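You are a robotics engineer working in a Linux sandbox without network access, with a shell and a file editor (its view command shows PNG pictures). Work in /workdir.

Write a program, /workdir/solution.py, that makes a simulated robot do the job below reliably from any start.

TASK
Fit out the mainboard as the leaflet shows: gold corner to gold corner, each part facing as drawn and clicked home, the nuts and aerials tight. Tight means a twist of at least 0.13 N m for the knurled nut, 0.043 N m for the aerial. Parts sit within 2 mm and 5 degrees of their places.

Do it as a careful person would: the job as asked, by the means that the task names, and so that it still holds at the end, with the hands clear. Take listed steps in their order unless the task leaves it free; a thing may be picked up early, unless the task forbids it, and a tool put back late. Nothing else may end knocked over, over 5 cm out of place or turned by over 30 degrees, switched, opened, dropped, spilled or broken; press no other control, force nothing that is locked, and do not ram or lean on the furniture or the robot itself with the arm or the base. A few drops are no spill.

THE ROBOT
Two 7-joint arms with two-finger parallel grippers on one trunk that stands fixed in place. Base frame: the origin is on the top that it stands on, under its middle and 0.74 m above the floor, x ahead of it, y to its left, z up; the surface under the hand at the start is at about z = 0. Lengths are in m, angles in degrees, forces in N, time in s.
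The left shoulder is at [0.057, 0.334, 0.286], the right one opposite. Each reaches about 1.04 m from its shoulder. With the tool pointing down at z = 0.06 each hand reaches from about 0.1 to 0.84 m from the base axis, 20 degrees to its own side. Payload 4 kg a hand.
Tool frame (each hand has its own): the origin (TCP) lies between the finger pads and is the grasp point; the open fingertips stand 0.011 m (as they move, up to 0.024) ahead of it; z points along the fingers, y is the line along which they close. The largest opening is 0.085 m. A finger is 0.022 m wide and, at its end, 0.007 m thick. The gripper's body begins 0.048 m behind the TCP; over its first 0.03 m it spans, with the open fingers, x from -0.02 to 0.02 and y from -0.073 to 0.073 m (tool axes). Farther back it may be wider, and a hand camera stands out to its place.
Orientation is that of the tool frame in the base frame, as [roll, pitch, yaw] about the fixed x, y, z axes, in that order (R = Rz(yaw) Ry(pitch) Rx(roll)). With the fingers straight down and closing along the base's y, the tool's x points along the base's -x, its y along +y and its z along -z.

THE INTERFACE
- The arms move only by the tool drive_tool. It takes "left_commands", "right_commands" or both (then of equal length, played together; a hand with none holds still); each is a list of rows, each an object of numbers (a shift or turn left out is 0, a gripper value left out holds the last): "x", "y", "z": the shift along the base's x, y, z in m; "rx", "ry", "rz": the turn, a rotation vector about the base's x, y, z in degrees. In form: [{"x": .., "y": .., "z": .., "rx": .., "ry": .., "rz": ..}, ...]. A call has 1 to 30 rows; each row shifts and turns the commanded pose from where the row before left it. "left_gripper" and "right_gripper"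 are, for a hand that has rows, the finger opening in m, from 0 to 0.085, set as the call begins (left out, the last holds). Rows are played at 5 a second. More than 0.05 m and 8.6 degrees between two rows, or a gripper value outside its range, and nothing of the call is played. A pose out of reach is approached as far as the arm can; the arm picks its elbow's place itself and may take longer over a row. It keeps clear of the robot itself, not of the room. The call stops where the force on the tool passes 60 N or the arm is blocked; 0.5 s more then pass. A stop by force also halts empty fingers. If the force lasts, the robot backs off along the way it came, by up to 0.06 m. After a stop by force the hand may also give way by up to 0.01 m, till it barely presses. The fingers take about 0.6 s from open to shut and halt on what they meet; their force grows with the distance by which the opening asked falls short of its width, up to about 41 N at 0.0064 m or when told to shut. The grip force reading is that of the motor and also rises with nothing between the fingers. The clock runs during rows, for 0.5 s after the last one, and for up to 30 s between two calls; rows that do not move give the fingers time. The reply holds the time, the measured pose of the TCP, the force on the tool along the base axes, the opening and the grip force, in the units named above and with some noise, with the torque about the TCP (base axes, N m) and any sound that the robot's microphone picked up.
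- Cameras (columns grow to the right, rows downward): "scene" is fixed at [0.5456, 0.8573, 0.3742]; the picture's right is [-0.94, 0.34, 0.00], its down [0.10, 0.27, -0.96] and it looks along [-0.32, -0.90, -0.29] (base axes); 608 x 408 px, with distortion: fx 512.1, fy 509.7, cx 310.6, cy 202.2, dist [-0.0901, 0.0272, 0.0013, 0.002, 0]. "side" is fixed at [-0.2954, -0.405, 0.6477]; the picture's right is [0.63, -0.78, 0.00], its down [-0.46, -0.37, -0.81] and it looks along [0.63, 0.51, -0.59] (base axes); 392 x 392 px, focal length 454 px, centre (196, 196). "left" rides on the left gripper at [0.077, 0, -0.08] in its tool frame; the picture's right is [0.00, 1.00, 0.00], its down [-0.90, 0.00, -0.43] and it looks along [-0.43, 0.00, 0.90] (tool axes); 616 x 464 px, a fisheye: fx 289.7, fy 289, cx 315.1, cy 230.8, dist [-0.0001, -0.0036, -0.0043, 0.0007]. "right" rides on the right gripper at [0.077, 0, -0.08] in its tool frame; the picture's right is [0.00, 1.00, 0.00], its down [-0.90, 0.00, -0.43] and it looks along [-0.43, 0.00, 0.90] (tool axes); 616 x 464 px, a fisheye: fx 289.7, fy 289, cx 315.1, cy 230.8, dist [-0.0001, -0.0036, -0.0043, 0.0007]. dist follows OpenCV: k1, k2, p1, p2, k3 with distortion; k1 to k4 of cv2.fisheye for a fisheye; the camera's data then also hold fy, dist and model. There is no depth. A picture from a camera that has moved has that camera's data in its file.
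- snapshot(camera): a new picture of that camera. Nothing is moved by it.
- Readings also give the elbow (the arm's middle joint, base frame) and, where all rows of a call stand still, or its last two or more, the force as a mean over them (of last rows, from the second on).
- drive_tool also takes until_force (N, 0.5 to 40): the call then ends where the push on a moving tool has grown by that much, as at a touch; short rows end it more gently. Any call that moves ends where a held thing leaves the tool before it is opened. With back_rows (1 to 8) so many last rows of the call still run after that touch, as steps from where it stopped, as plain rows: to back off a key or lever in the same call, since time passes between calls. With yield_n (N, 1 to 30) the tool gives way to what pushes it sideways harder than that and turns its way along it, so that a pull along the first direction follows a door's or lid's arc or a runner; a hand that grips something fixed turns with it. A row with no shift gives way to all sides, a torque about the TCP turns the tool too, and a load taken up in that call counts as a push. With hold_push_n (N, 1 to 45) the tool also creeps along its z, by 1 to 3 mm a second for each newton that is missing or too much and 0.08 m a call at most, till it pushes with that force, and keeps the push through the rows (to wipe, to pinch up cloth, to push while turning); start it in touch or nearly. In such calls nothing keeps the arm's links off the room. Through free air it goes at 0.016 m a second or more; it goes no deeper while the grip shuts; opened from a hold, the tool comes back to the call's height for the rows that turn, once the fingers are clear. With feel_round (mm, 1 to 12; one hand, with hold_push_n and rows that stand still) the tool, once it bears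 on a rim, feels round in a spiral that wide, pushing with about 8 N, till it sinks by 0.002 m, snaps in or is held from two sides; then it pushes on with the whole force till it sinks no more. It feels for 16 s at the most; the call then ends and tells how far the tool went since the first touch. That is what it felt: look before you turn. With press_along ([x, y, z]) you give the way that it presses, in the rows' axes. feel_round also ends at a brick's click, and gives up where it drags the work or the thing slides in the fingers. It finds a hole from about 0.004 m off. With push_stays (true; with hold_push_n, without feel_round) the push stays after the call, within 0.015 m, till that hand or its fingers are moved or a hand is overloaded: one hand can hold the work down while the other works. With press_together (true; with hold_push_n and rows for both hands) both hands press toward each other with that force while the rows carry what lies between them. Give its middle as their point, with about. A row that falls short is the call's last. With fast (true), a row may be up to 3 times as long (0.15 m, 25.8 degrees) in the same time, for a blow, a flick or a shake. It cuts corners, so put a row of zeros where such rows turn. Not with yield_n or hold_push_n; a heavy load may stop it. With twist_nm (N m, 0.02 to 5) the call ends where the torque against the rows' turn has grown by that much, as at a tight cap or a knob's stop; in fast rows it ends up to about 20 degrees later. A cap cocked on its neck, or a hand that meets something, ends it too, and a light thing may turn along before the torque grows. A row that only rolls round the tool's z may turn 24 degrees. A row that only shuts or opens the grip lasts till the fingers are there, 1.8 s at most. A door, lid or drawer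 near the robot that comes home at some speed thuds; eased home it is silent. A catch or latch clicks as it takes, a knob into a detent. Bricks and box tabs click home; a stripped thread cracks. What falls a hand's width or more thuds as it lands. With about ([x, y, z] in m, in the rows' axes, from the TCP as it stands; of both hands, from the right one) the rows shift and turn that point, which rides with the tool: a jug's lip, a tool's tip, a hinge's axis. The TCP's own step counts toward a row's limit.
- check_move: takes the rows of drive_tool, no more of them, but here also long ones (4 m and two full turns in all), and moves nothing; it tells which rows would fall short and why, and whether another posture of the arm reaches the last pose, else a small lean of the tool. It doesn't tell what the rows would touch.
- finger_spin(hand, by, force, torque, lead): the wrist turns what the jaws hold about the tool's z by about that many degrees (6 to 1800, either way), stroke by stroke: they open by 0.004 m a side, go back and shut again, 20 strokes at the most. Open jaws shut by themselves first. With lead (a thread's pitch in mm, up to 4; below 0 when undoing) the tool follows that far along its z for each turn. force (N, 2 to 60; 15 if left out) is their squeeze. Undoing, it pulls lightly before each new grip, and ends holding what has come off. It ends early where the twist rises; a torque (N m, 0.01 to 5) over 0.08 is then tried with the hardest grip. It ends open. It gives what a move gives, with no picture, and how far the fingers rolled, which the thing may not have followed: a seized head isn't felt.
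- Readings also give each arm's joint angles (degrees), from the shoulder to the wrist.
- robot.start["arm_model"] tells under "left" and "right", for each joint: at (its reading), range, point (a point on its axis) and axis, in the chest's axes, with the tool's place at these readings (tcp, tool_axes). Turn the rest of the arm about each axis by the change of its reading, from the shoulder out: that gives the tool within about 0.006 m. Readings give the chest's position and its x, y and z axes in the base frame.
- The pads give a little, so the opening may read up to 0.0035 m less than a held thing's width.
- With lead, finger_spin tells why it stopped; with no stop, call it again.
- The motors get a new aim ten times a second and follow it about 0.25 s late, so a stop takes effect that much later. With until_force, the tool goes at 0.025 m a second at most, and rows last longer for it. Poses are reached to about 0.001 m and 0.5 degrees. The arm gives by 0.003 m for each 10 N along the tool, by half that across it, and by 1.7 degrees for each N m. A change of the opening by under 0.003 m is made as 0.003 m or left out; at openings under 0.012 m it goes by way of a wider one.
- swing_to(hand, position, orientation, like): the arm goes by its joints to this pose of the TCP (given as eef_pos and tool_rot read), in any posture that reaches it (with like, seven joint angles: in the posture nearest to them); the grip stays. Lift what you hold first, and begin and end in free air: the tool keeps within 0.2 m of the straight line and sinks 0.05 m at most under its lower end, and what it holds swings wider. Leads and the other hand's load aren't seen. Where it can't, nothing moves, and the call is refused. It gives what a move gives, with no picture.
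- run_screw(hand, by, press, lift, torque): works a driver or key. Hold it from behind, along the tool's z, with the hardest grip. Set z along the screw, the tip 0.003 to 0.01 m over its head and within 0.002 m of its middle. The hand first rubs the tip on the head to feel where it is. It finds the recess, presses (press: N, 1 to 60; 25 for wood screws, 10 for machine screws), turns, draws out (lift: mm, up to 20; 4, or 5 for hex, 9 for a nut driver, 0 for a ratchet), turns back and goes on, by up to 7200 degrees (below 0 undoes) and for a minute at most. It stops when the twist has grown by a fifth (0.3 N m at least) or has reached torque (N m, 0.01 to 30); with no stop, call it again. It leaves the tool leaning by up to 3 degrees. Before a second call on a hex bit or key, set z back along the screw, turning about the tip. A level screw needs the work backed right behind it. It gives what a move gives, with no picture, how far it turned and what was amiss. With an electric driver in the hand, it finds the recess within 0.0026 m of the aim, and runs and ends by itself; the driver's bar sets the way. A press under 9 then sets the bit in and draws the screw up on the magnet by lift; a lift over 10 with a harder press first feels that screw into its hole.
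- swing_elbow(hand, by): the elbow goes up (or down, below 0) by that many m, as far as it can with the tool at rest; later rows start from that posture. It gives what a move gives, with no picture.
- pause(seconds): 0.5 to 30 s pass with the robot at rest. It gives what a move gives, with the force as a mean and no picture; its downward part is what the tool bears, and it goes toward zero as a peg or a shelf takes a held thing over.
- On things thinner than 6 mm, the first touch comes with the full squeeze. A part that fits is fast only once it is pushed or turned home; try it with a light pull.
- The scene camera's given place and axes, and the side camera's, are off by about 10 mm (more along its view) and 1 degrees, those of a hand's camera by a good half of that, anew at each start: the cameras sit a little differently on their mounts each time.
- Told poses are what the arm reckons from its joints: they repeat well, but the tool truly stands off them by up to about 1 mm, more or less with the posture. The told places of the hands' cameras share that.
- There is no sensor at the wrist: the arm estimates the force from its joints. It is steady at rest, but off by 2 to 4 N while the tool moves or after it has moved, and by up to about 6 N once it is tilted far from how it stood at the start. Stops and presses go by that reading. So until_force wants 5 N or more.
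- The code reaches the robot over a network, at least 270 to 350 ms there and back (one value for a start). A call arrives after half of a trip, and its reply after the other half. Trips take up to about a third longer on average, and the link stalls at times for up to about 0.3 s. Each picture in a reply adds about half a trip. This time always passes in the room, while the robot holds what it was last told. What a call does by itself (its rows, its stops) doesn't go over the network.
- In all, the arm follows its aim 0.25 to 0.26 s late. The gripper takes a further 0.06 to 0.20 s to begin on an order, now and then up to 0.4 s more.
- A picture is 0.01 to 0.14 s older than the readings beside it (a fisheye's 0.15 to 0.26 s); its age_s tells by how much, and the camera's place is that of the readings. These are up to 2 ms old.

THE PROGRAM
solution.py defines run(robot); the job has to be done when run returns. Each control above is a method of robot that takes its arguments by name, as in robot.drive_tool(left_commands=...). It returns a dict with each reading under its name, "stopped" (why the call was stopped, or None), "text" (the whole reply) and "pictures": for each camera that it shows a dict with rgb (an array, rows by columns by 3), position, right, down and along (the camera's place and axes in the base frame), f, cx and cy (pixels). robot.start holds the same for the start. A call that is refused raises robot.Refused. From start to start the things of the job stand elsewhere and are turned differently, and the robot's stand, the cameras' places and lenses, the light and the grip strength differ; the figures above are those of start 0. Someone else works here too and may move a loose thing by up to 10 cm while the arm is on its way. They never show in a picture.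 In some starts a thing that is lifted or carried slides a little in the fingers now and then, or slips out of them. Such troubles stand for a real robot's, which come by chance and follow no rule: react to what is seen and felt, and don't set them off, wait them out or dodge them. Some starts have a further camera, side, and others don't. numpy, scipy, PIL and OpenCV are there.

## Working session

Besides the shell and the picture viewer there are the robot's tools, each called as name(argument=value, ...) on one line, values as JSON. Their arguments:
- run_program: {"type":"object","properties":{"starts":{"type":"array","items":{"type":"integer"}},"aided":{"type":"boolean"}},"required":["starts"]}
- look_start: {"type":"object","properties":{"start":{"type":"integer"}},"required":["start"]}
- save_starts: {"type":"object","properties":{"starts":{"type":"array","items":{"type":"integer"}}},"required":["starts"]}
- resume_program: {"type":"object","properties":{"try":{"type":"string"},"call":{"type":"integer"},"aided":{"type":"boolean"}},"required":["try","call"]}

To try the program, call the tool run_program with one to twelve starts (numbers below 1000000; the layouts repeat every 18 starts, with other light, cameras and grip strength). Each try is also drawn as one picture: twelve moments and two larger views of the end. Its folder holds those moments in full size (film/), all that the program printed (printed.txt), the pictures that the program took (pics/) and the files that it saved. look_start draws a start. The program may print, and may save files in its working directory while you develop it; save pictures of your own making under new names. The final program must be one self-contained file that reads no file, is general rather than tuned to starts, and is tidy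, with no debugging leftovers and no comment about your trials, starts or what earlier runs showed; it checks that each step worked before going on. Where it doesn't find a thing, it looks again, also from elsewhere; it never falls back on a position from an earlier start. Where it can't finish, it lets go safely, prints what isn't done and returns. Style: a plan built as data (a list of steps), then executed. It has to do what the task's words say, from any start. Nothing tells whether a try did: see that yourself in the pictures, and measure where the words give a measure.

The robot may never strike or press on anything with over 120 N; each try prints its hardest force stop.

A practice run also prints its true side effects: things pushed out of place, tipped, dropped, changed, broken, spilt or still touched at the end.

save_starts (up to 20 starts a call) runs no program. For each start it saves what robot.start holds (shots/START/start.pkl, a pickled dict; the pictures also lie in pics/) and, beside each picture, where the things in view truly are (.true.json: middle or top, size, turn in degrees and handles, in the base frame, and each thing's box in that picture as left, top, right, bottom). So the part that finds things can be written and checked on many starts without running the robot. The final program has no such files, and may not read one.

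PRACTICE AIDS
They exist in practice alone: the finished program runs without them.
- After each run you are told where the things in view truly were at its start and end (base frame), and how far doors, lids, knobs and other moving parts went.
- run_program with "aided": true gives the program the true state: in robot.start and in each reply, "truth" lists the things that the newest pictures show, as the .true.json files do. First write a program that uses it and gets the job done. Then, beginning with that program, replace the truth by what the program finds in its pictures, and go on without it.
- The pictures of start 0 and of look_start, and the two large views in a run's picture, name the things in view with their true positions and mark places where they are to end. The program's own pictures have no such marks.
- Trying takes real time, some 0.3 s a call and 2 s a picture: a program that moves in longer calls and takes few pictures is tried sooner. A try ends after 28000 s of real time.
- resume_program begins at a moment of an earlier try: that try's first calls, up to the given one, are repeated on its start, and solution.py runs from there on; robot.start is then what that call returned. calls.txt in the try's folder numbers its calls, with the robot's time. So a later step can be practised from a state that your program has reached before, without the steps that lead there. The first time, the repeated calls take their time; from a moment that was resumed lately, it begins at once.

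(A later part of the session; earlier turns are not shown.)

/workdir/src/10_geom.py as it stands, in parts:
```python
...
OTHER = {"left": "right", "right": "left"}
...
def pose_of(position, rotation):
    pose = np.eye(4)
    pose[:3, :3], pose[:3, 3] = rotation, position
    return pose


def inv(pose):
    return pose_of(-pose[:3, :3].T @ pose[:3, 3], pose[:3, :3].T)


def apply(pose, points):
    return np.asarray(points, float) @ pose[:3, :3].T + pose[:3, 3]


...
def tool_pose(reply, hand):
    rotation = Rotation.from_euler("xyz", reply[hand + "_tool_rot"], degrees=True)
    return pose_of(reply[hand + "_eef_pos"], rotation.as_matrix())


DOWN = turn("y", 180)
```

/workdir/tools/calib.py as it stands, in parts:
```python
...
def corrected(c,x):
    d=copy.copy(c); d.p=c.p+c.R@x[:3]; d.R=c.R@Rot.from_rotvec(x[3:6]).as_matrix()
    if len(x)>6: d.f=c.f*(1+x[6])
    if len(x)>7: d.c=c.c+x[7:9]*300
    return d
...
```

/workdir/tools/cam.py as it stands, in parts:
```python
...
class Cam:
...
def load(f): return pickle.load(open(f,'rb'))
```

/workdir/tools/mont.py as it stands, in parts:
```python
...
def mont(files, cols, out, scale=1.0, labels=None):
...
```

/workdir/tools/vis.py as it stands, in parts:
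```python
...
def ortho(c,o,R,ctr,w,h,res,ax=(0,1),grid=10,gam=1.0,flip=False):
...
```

View /workdir/tmp/m.png

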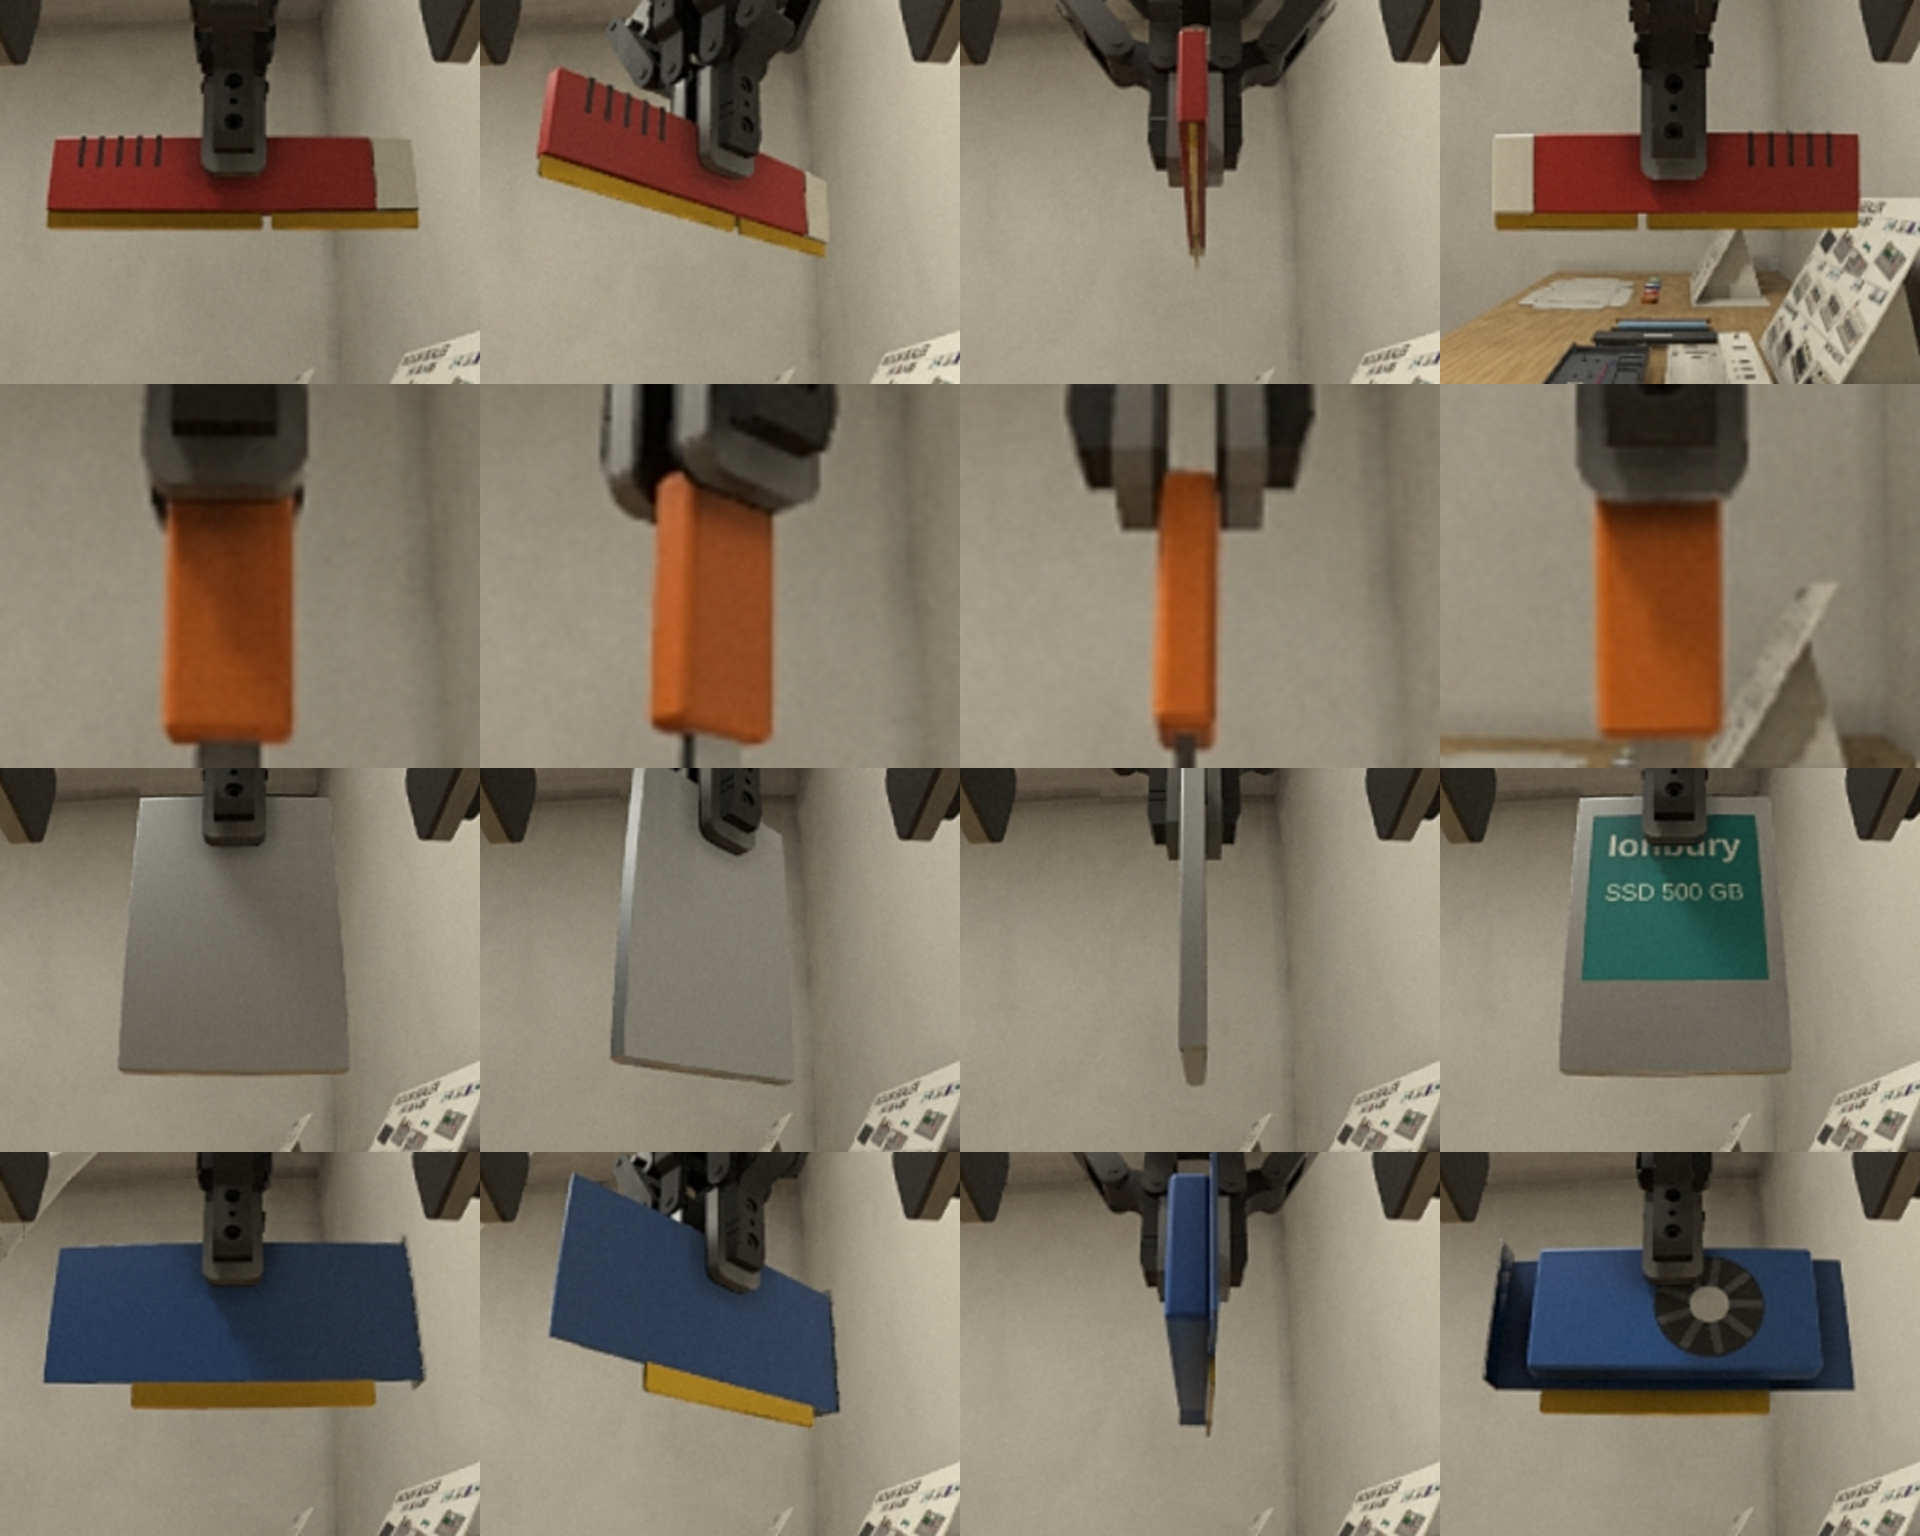

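```bash
cd /workdir; grep -E "^(pow|cpu|shut|lift|back)" runs/009_start8/printed.txt | head -16 | cut -c1-150; grep -E "^(shut|back)" runs/008_start8/printed.txt | cut -c1-150; python3 - <<'E'
import sys; sys.path.insert(0,'tools')
from cam import *; from mont import mont
def Z(k,r,run='009',cy=233,fl=True):
    im=load(f'runs/{run}_start8/{k}.pkl')['pic']['rgb'][...,::-1]
    cx=315
    if fl: im=im[::-1,::-1]; cx=301
    return cv2.resize(im[cy-int(r*.8):cy+int(r*.8),cx-r:cx+r].copy(),(380,304),interpolation=cv2.INTER_CUBIC)
mont([Z('pow_b',150,fl=0,cy=280),Z('pow_e',150,fl=0,cy=300),Z('aer_s0',100,'008'),Z('usb_s0',40,'008',cy=270),Z('cpu_e',120,fl=0,cy=310),
 Z('cpu_s2',70),Z('cpu_s6',70),Z('sink_s2',110),Z('sink_s6',110),Z('sink_s7',110),Z('sink_e',170,fl=0,cy=300),Z('fan_s2',80),Z('fan_e',120,fl=0,cy=310),Z('nut_s2',50),Z('nut_s6',50),
 Z('nut_c',80,fl=0,cy=290),Z('usb_e',100,'008',fl=0,cy=290),Z('aer_e',100,'008',fl=0,cy=290),Z('ssd_e',170,'008',fl=0,cy=280),Z('gpu_e',230,'008',fl=0,cy=250)],5,'tmp/m.png',1.0)
E
```

```text
pow 18.3 [0.4112, 0.3431, 0.0239] err [ 0.2  0.1 -0.1] [-0.02 -0.32 -0.4 ] F [-2.2, -3.4, 0.6] w 0.0703 0.1  {}
shut 22.0 [0.4114, 0.3434, 0.0239] err [ 0.4  0.4 -0.1] [-0.11 -0.28 -0.4 ] F [-1.8, -3.0, 2.5] w 0.0 33.2  {}
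lift 26.0 [0.4123, 0.3436, 0.0534]  F [-0.4, -1.9, 1.1] w 0.0 33.5  {}
pow 49.4 [0.3992, 0.1402, 0.2993]  F [-0.5, -2.8, 0.0] w 0.0 33.3  {}
pow 53.4 [0.3999, 0.1401, 0.3003]  F [-1.9, 0.6, 0.1] w 0.0 32.7  {}
pow 57.2 [0.4001, 0.14, 0.299]  F [-0.8, -0.8, -0.5] w 0.0 33.3  {}
pow 61.2 [0.4002, 0.1396, 0.301]  F [-2.0, -1.5, 0.2] w 0.0 33.5  {}
pow 65.1 [0.4003, 0.1407, 0.2998]  F [-2.4, -1.8, -0.7] w 0.0 33.0  {}
back 103.6 [0.4119, 0.3433, 0.0239] err [ 0.5 -0.1  0. ] [-0.05  0.13 -0.1 ] F [-1.7, -1.5, 1.3] w 0.0 33.2  {}
cpu 135.2 [0.4681, -0.0816, 0.039] err [ 0.1 -0.6  0. ] [0.1 0.2 0.1] F [1.8, 2.6, 0.7] w 0.0601 0.1  {}
shut 139.2 [0.4681, -0.0816, 0.0392] err [ 0.1 -0.6  0.2] [0.1 0.1 0.1] F [1.7, 2.6, 0.8] w 0.0399 42.2  {}
lift 143.1 [0.4677, -0.0815, 0.069]  F [0.2, 0.5, -0.6] w 0.0399 42.6  {}
cpu 173.9 [0.3999, -0.1403, 0.2993]  F [1.8, 1.1, -1.0] w 0.0399 42.8  {}
cpu 178.1 [0.4001, -0.14, 0.3]  F [2.1, 0.7, 0.1] w 0.0399 42.7  {}
cpu 182.1 [0.3999, -0.1402, 0.3]  F [2.5, 2.9, -0.9] w 0.0399 42.4  {}
cpu 186.0 [0.4001, -0.1406, 0.3]  F [2.1, -0.2, 1.3] w 0.0399 43.1  {}
shut 17.1 [0.294, 0.1736, 0.0483] err [ 1.  -0.4 -0.7] [ 0.1 -0.1 -0.1] F [-2.1, -4.8, -1.9] w 0.0073 42.8  {}
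back 81.7 [0.2942, 0.1731, 0.0482] err [ 0.2 -0.5 -0.1] [-0.  -0.1  0. ] F [-0.8, -1.9, 2.4] w 0.0073 42.9  {}
shut 110.5 [0.3592, 0.2572, 0.069] err [ 0.2 -0.8 11. ] [0.2 0.4 0.1] F [-2.3, -2.8, 9.0] w 0.0079 42.8  {}
back 178.9 [0.3596, 0.2576, 0.0789] err [0.4 0.4 9.9] [ 0.1 -0.  -0.2] F [-0.2, -5.0, -0.3] w 0.0079 43.1 stopped in row 7 (left hand): the force on t
shut 207.6 [0.4433, 0.2204, 0.0802] err [0.3 0.4 0.2] [ 0.2 -0.1 -0.3] F [-1.2, -1.9, 0.8] w 0.0119 42.8  {}
back 270.7 [0.4431, 0.2203, 0.0802] err [-0.2 -0.1  0. ] [ 0.1 -0.1 -0.2] F [-2.2, -3.2, -0.8] w 0.0119 42.9  {}
shut 296.4 [0.273, 0.2601, 0.108] err [0.  0.1 0. ] [ 0.1 -0.1 -0.2] F [-1.8, -2.5, -1.3] w 0.0069 42.8  {}
back 360.5 [0.2726, 0.2595, 0.1082] err [-0.4 -0.6  0.2] [ 0.1 -0.  -0.2] F [-1.9, -0.3, -1.6] w 0.0069 42.7  {}
shut 391.2 [0.4624, 0.0232, 0.0759] err [ 0.4  0.2 -0.1] [-0.2 -0.2 -0.3] F [-1.4, -1.9, -1.2] w 0.0145 42.9  {}
```

View /workdir/tmp/m.png

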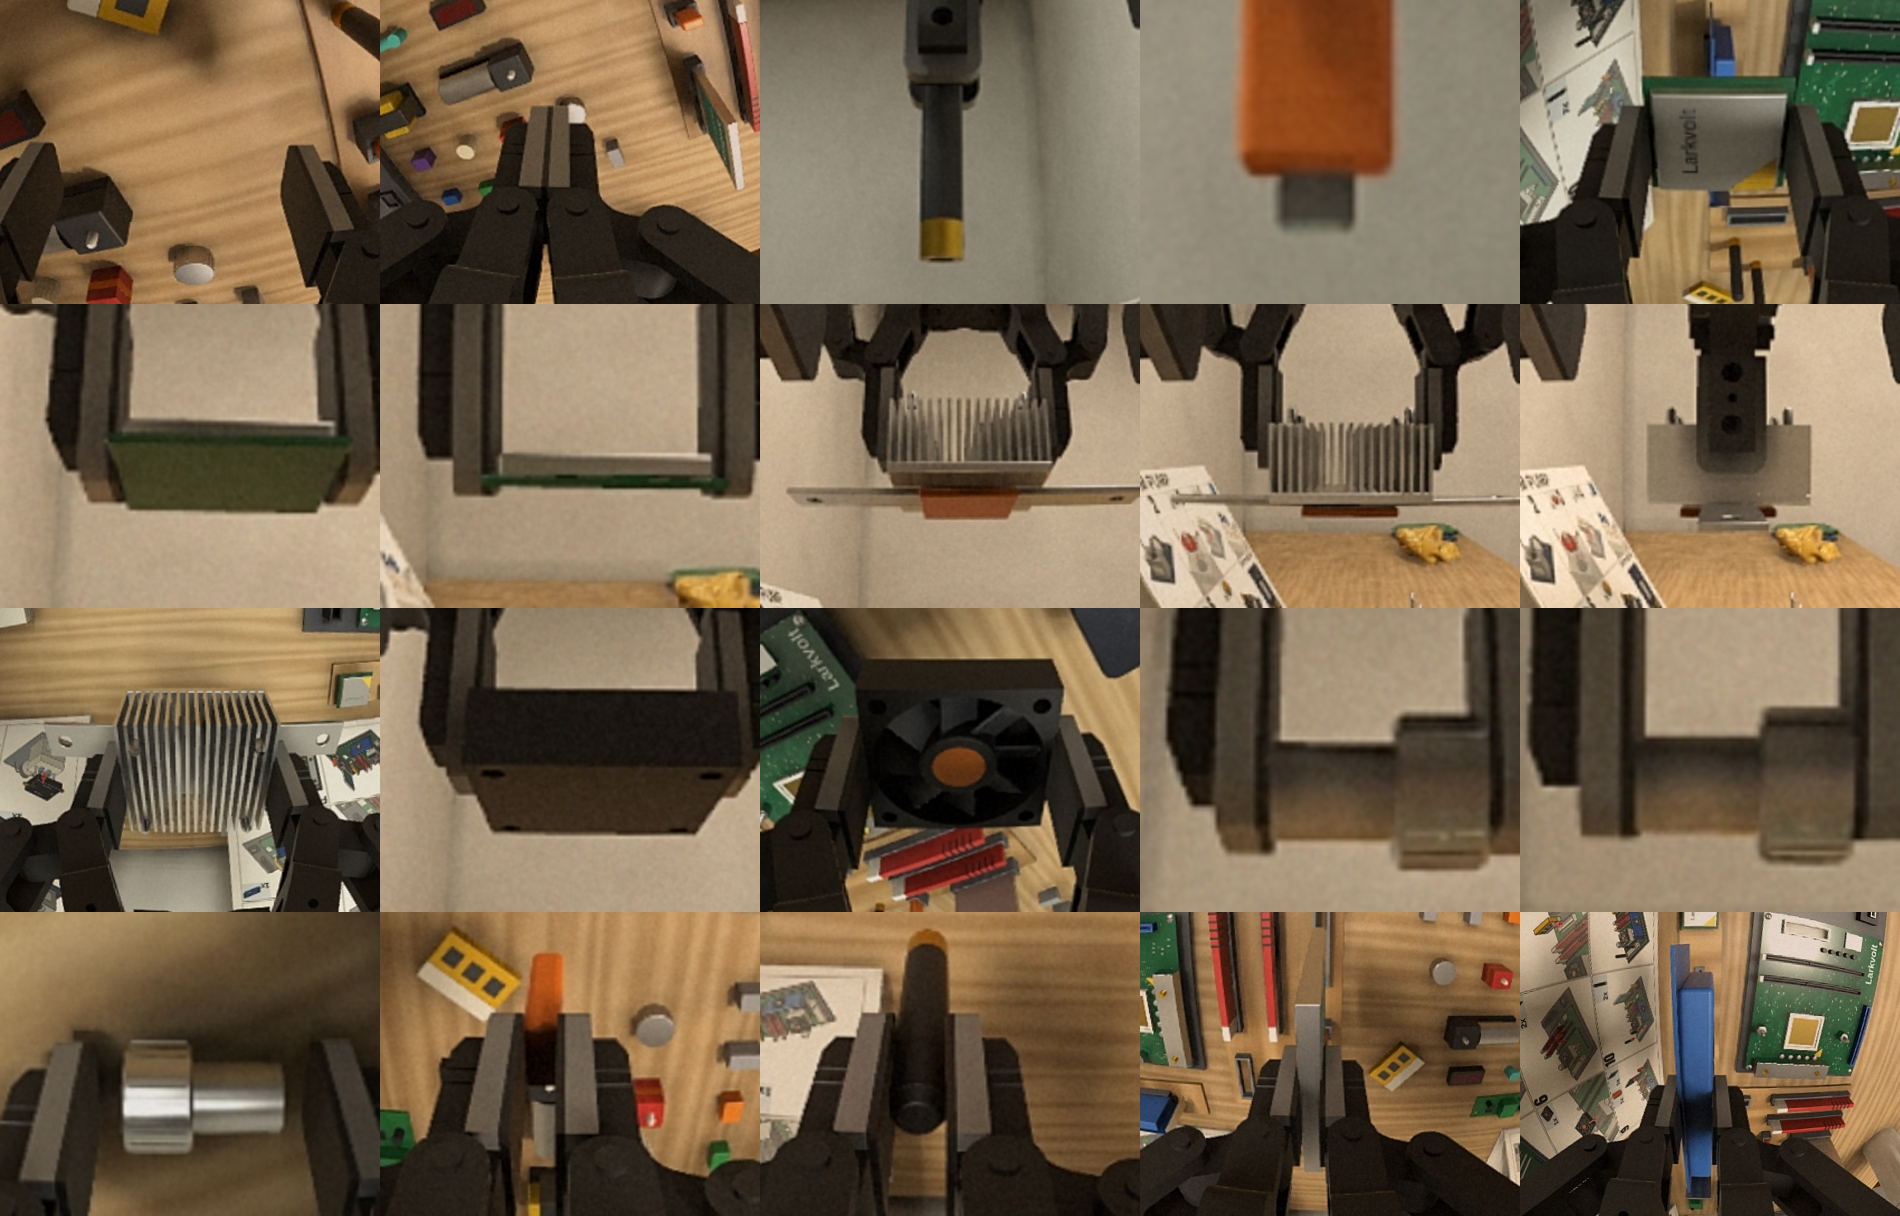

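```bash
cd /workdir; cat > tools/side.py <<'E'
import sys; sys.path.insert(0,'/workdir/tools')
from meas import *
from calib import corrected
exec(open('/workdir/src/10_geom.py').read())
CAL={'right':np.array([-2.8315,-4.7833,-2.6204,-4.4176,6.6179,2.6875])/1000,'left':np.array([5.2659,3.846,10.6876,-0.6184,8.8816,-4.9653])/1000}
def sideview(run,n,k,holder):
    "camera expressed in the holder's tool frame flipped so that z is up"
    d=load(f'/workdir/runs/{run}_start8/{n}_{k}.pkl'); v=holder if not k.startswith('s') else OTHER[holder]
    c=corrected(Cam(d['pic']),CAL[v]); T=inv(tool_pose(d['rd'],holder)@DOWN)
    c.p=apply(T,c.p); c.R=T[:3,:3]@c.R
    return c
E
python3 - <<'E'
exec(open('tools/side.py').read())
np.set_printoptions(precision=2,suppress=True,linewidth=150)
for run,n,h in (('008','mem','left'),('008','ssd','left'),('009','cpu','right'),('009','fan','right')):
  for k in ('b','c','e','s0','s4'):
    d=load(f'runs/{run}_start8/{n}_{k}.pkl'); v=h if k[0]!='s' else OTHER[h]; c=Cam(d['pic']); T=inv(tool_pose(d['rd'],v))@pose_of(c.p,c.R)
    print(v,T[:3,3]*1000,Rot.from_matrix(T[:3,:3]).as_euler('xyz',degrees=True))
I=np.eye(3); O=[0,0,0]
ims=[ortho(sideview('008','mem','s7','left'),O,I,[0,-3.5,-25],150,50,0.16,ax=(0,2),grid=5,gam=.7),
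ortho(sideview('008','gpu','s5','left'),O,I,[0,5,-37],150,85,0.16,ax=(1,2),grid=5,gam=.7)]
ims[1]=ortho(sideview('008','gpu','s5','left'),O,I,[0,6.5,-37],150,85,0.16,ax=(0,2),grid=5,gam=.7)
ims.append(ortho(sideview('009','sink','s6','right'),O,I,[0,0,-20],150,50,0.16,ax=(1,2),grid=5,gam=.7))
ims.append(ortho(sideview('008','gpu','s7','left'),O,I,[0,-7,-37],150,85,0.16,ax=(0,2),grid=5,gam=.7))
mont(ims,2,'tmp/m.png')
E
```

```text
left [ 76.86   0.11 -79.54] [-25.53   0.05  90.01]
left [ 76.96   0.41 -79.63] [-25.52  -0.03  89.99]
left [ 76.86   0.   -79.83] [-25.52   0.02  89.95]
right [ 77.39  -1.44 -80.75] [-25.44  -0.01  89.97]
right [ 77.39  -1.44 -80.75] [-25.44  -0.01  89.97]
left [ 76.68   0.38 -79.64] [-25.5   0.   90. ]
left [ 77.06   0.27 -79.73] [-25.51   0.02  89.99]
left [ 77.     0.31 -79.4 ] [-25.47   0.05  89.98]
right [ 77.74  -0.97 -80.75] [-25.45  -0.05  89.97]
right [ 77.52  -1.11 -80.57] [-25.45   0.05  89.97]
right [ 77.66  -1.53 -79.34] [-25.47   0.01  89.92]
right [ 77.36  -1.33 -79.44] [-25.47   0.01  89.92]
right [ 77.97  -1.49 -79.24] [-25.48  -0.08  89.94]
left [ 77.05   0.04 -80.03] [-25.5    0.07  90.01]
left [ 77.13   0.19 -79.92] [-25.5   -0.03  90.02]
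right [ 76.61  -1.73 -79.13] [-25.49   0.02  90.01]
right [ 77.04  -1.41 -79.33] [-25.48   0.03  89.98]
right [ 77.04  -1.41 -79.03] [-25.51   0.02  89.99]
left [ 77.33   0.18 -80.27] [-25.48  -0.01  90.02]
left [ 77.33   0.18 -80.27] [-25.48  -0.01  90.02]
```

View /workdir/tmp/m.png

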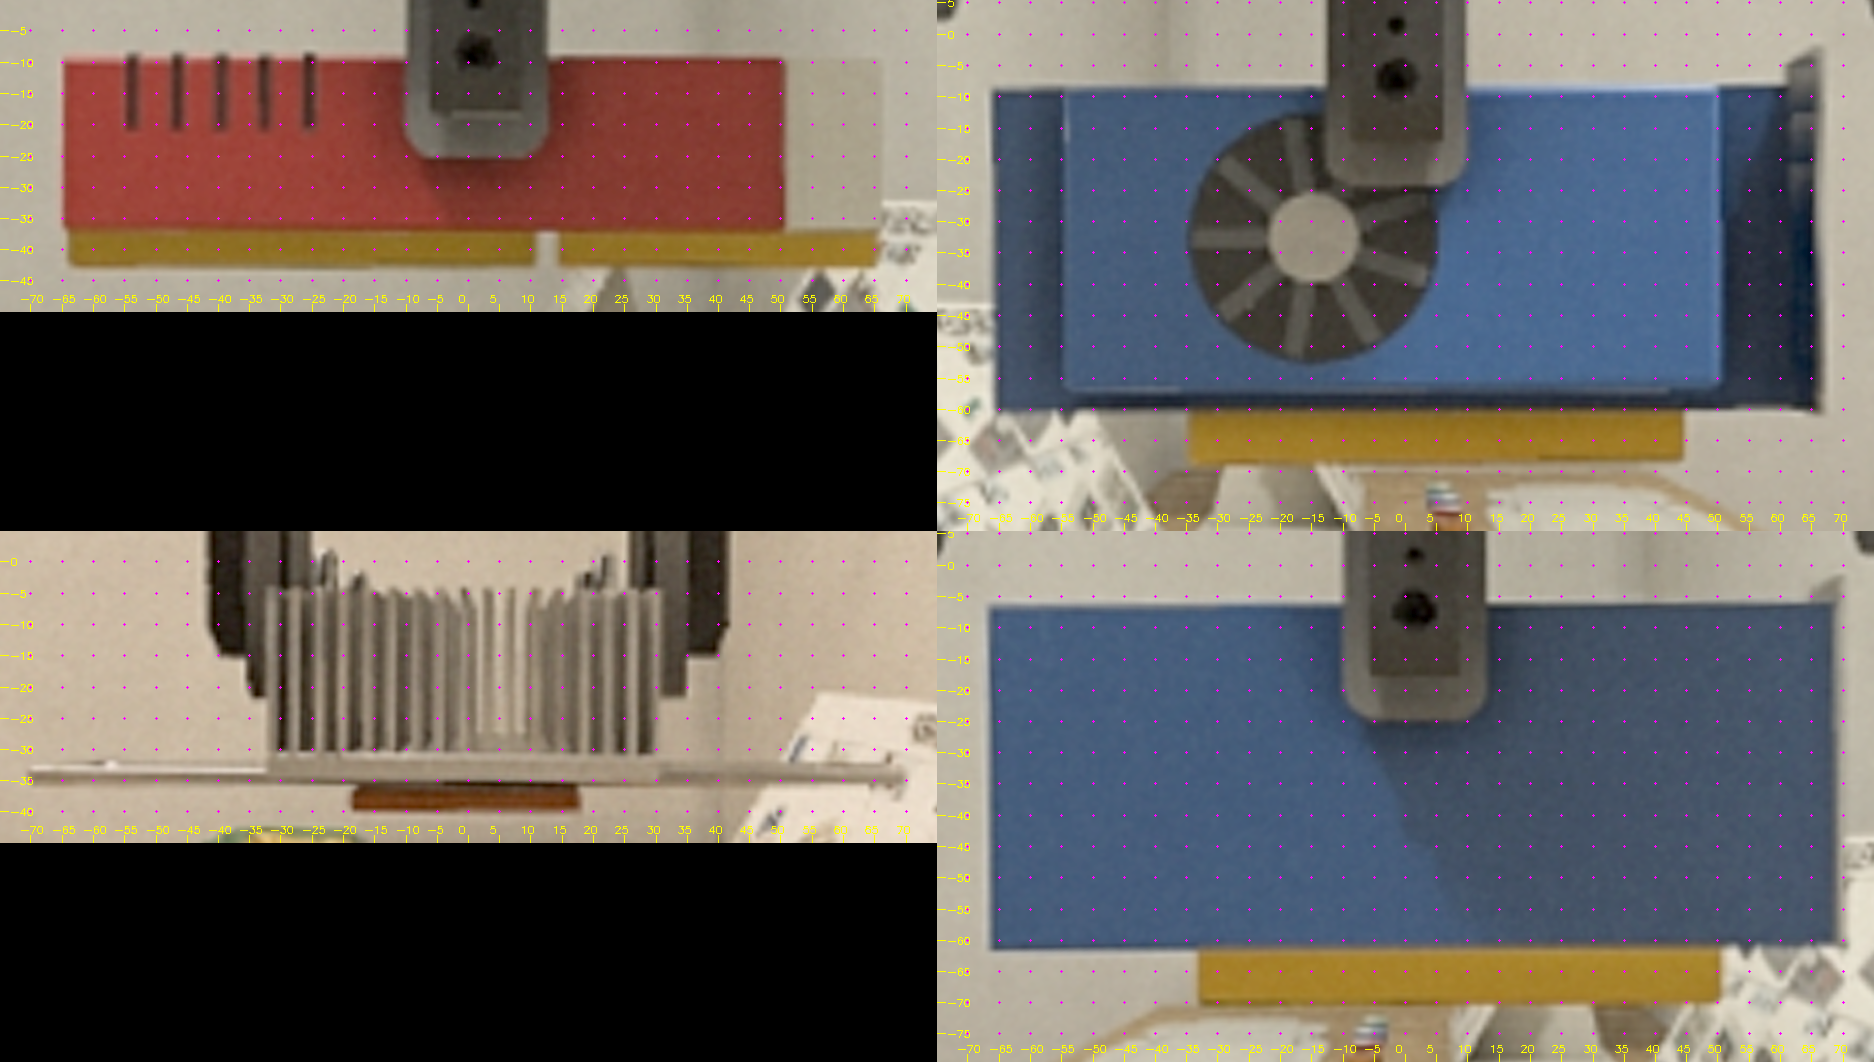

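```bash
cd /workdir; python3 - <<'E'
import sys; sys.path.insert(0,'tools')
from cam import *; from mont import mont
ims=[];lb=[]
for s in range(18):
    d=load(f'shots/{s}/start.pkl')
    for h in('right','left'):
        ims.append(d['pictures'][h]['rgb'][:290,:,::-1].copy()); lb.append(f'{s}{h[0]}')
mont(ims,6,'tmp/m.png',0.52,lb)
E
```

```text
(no output)
```

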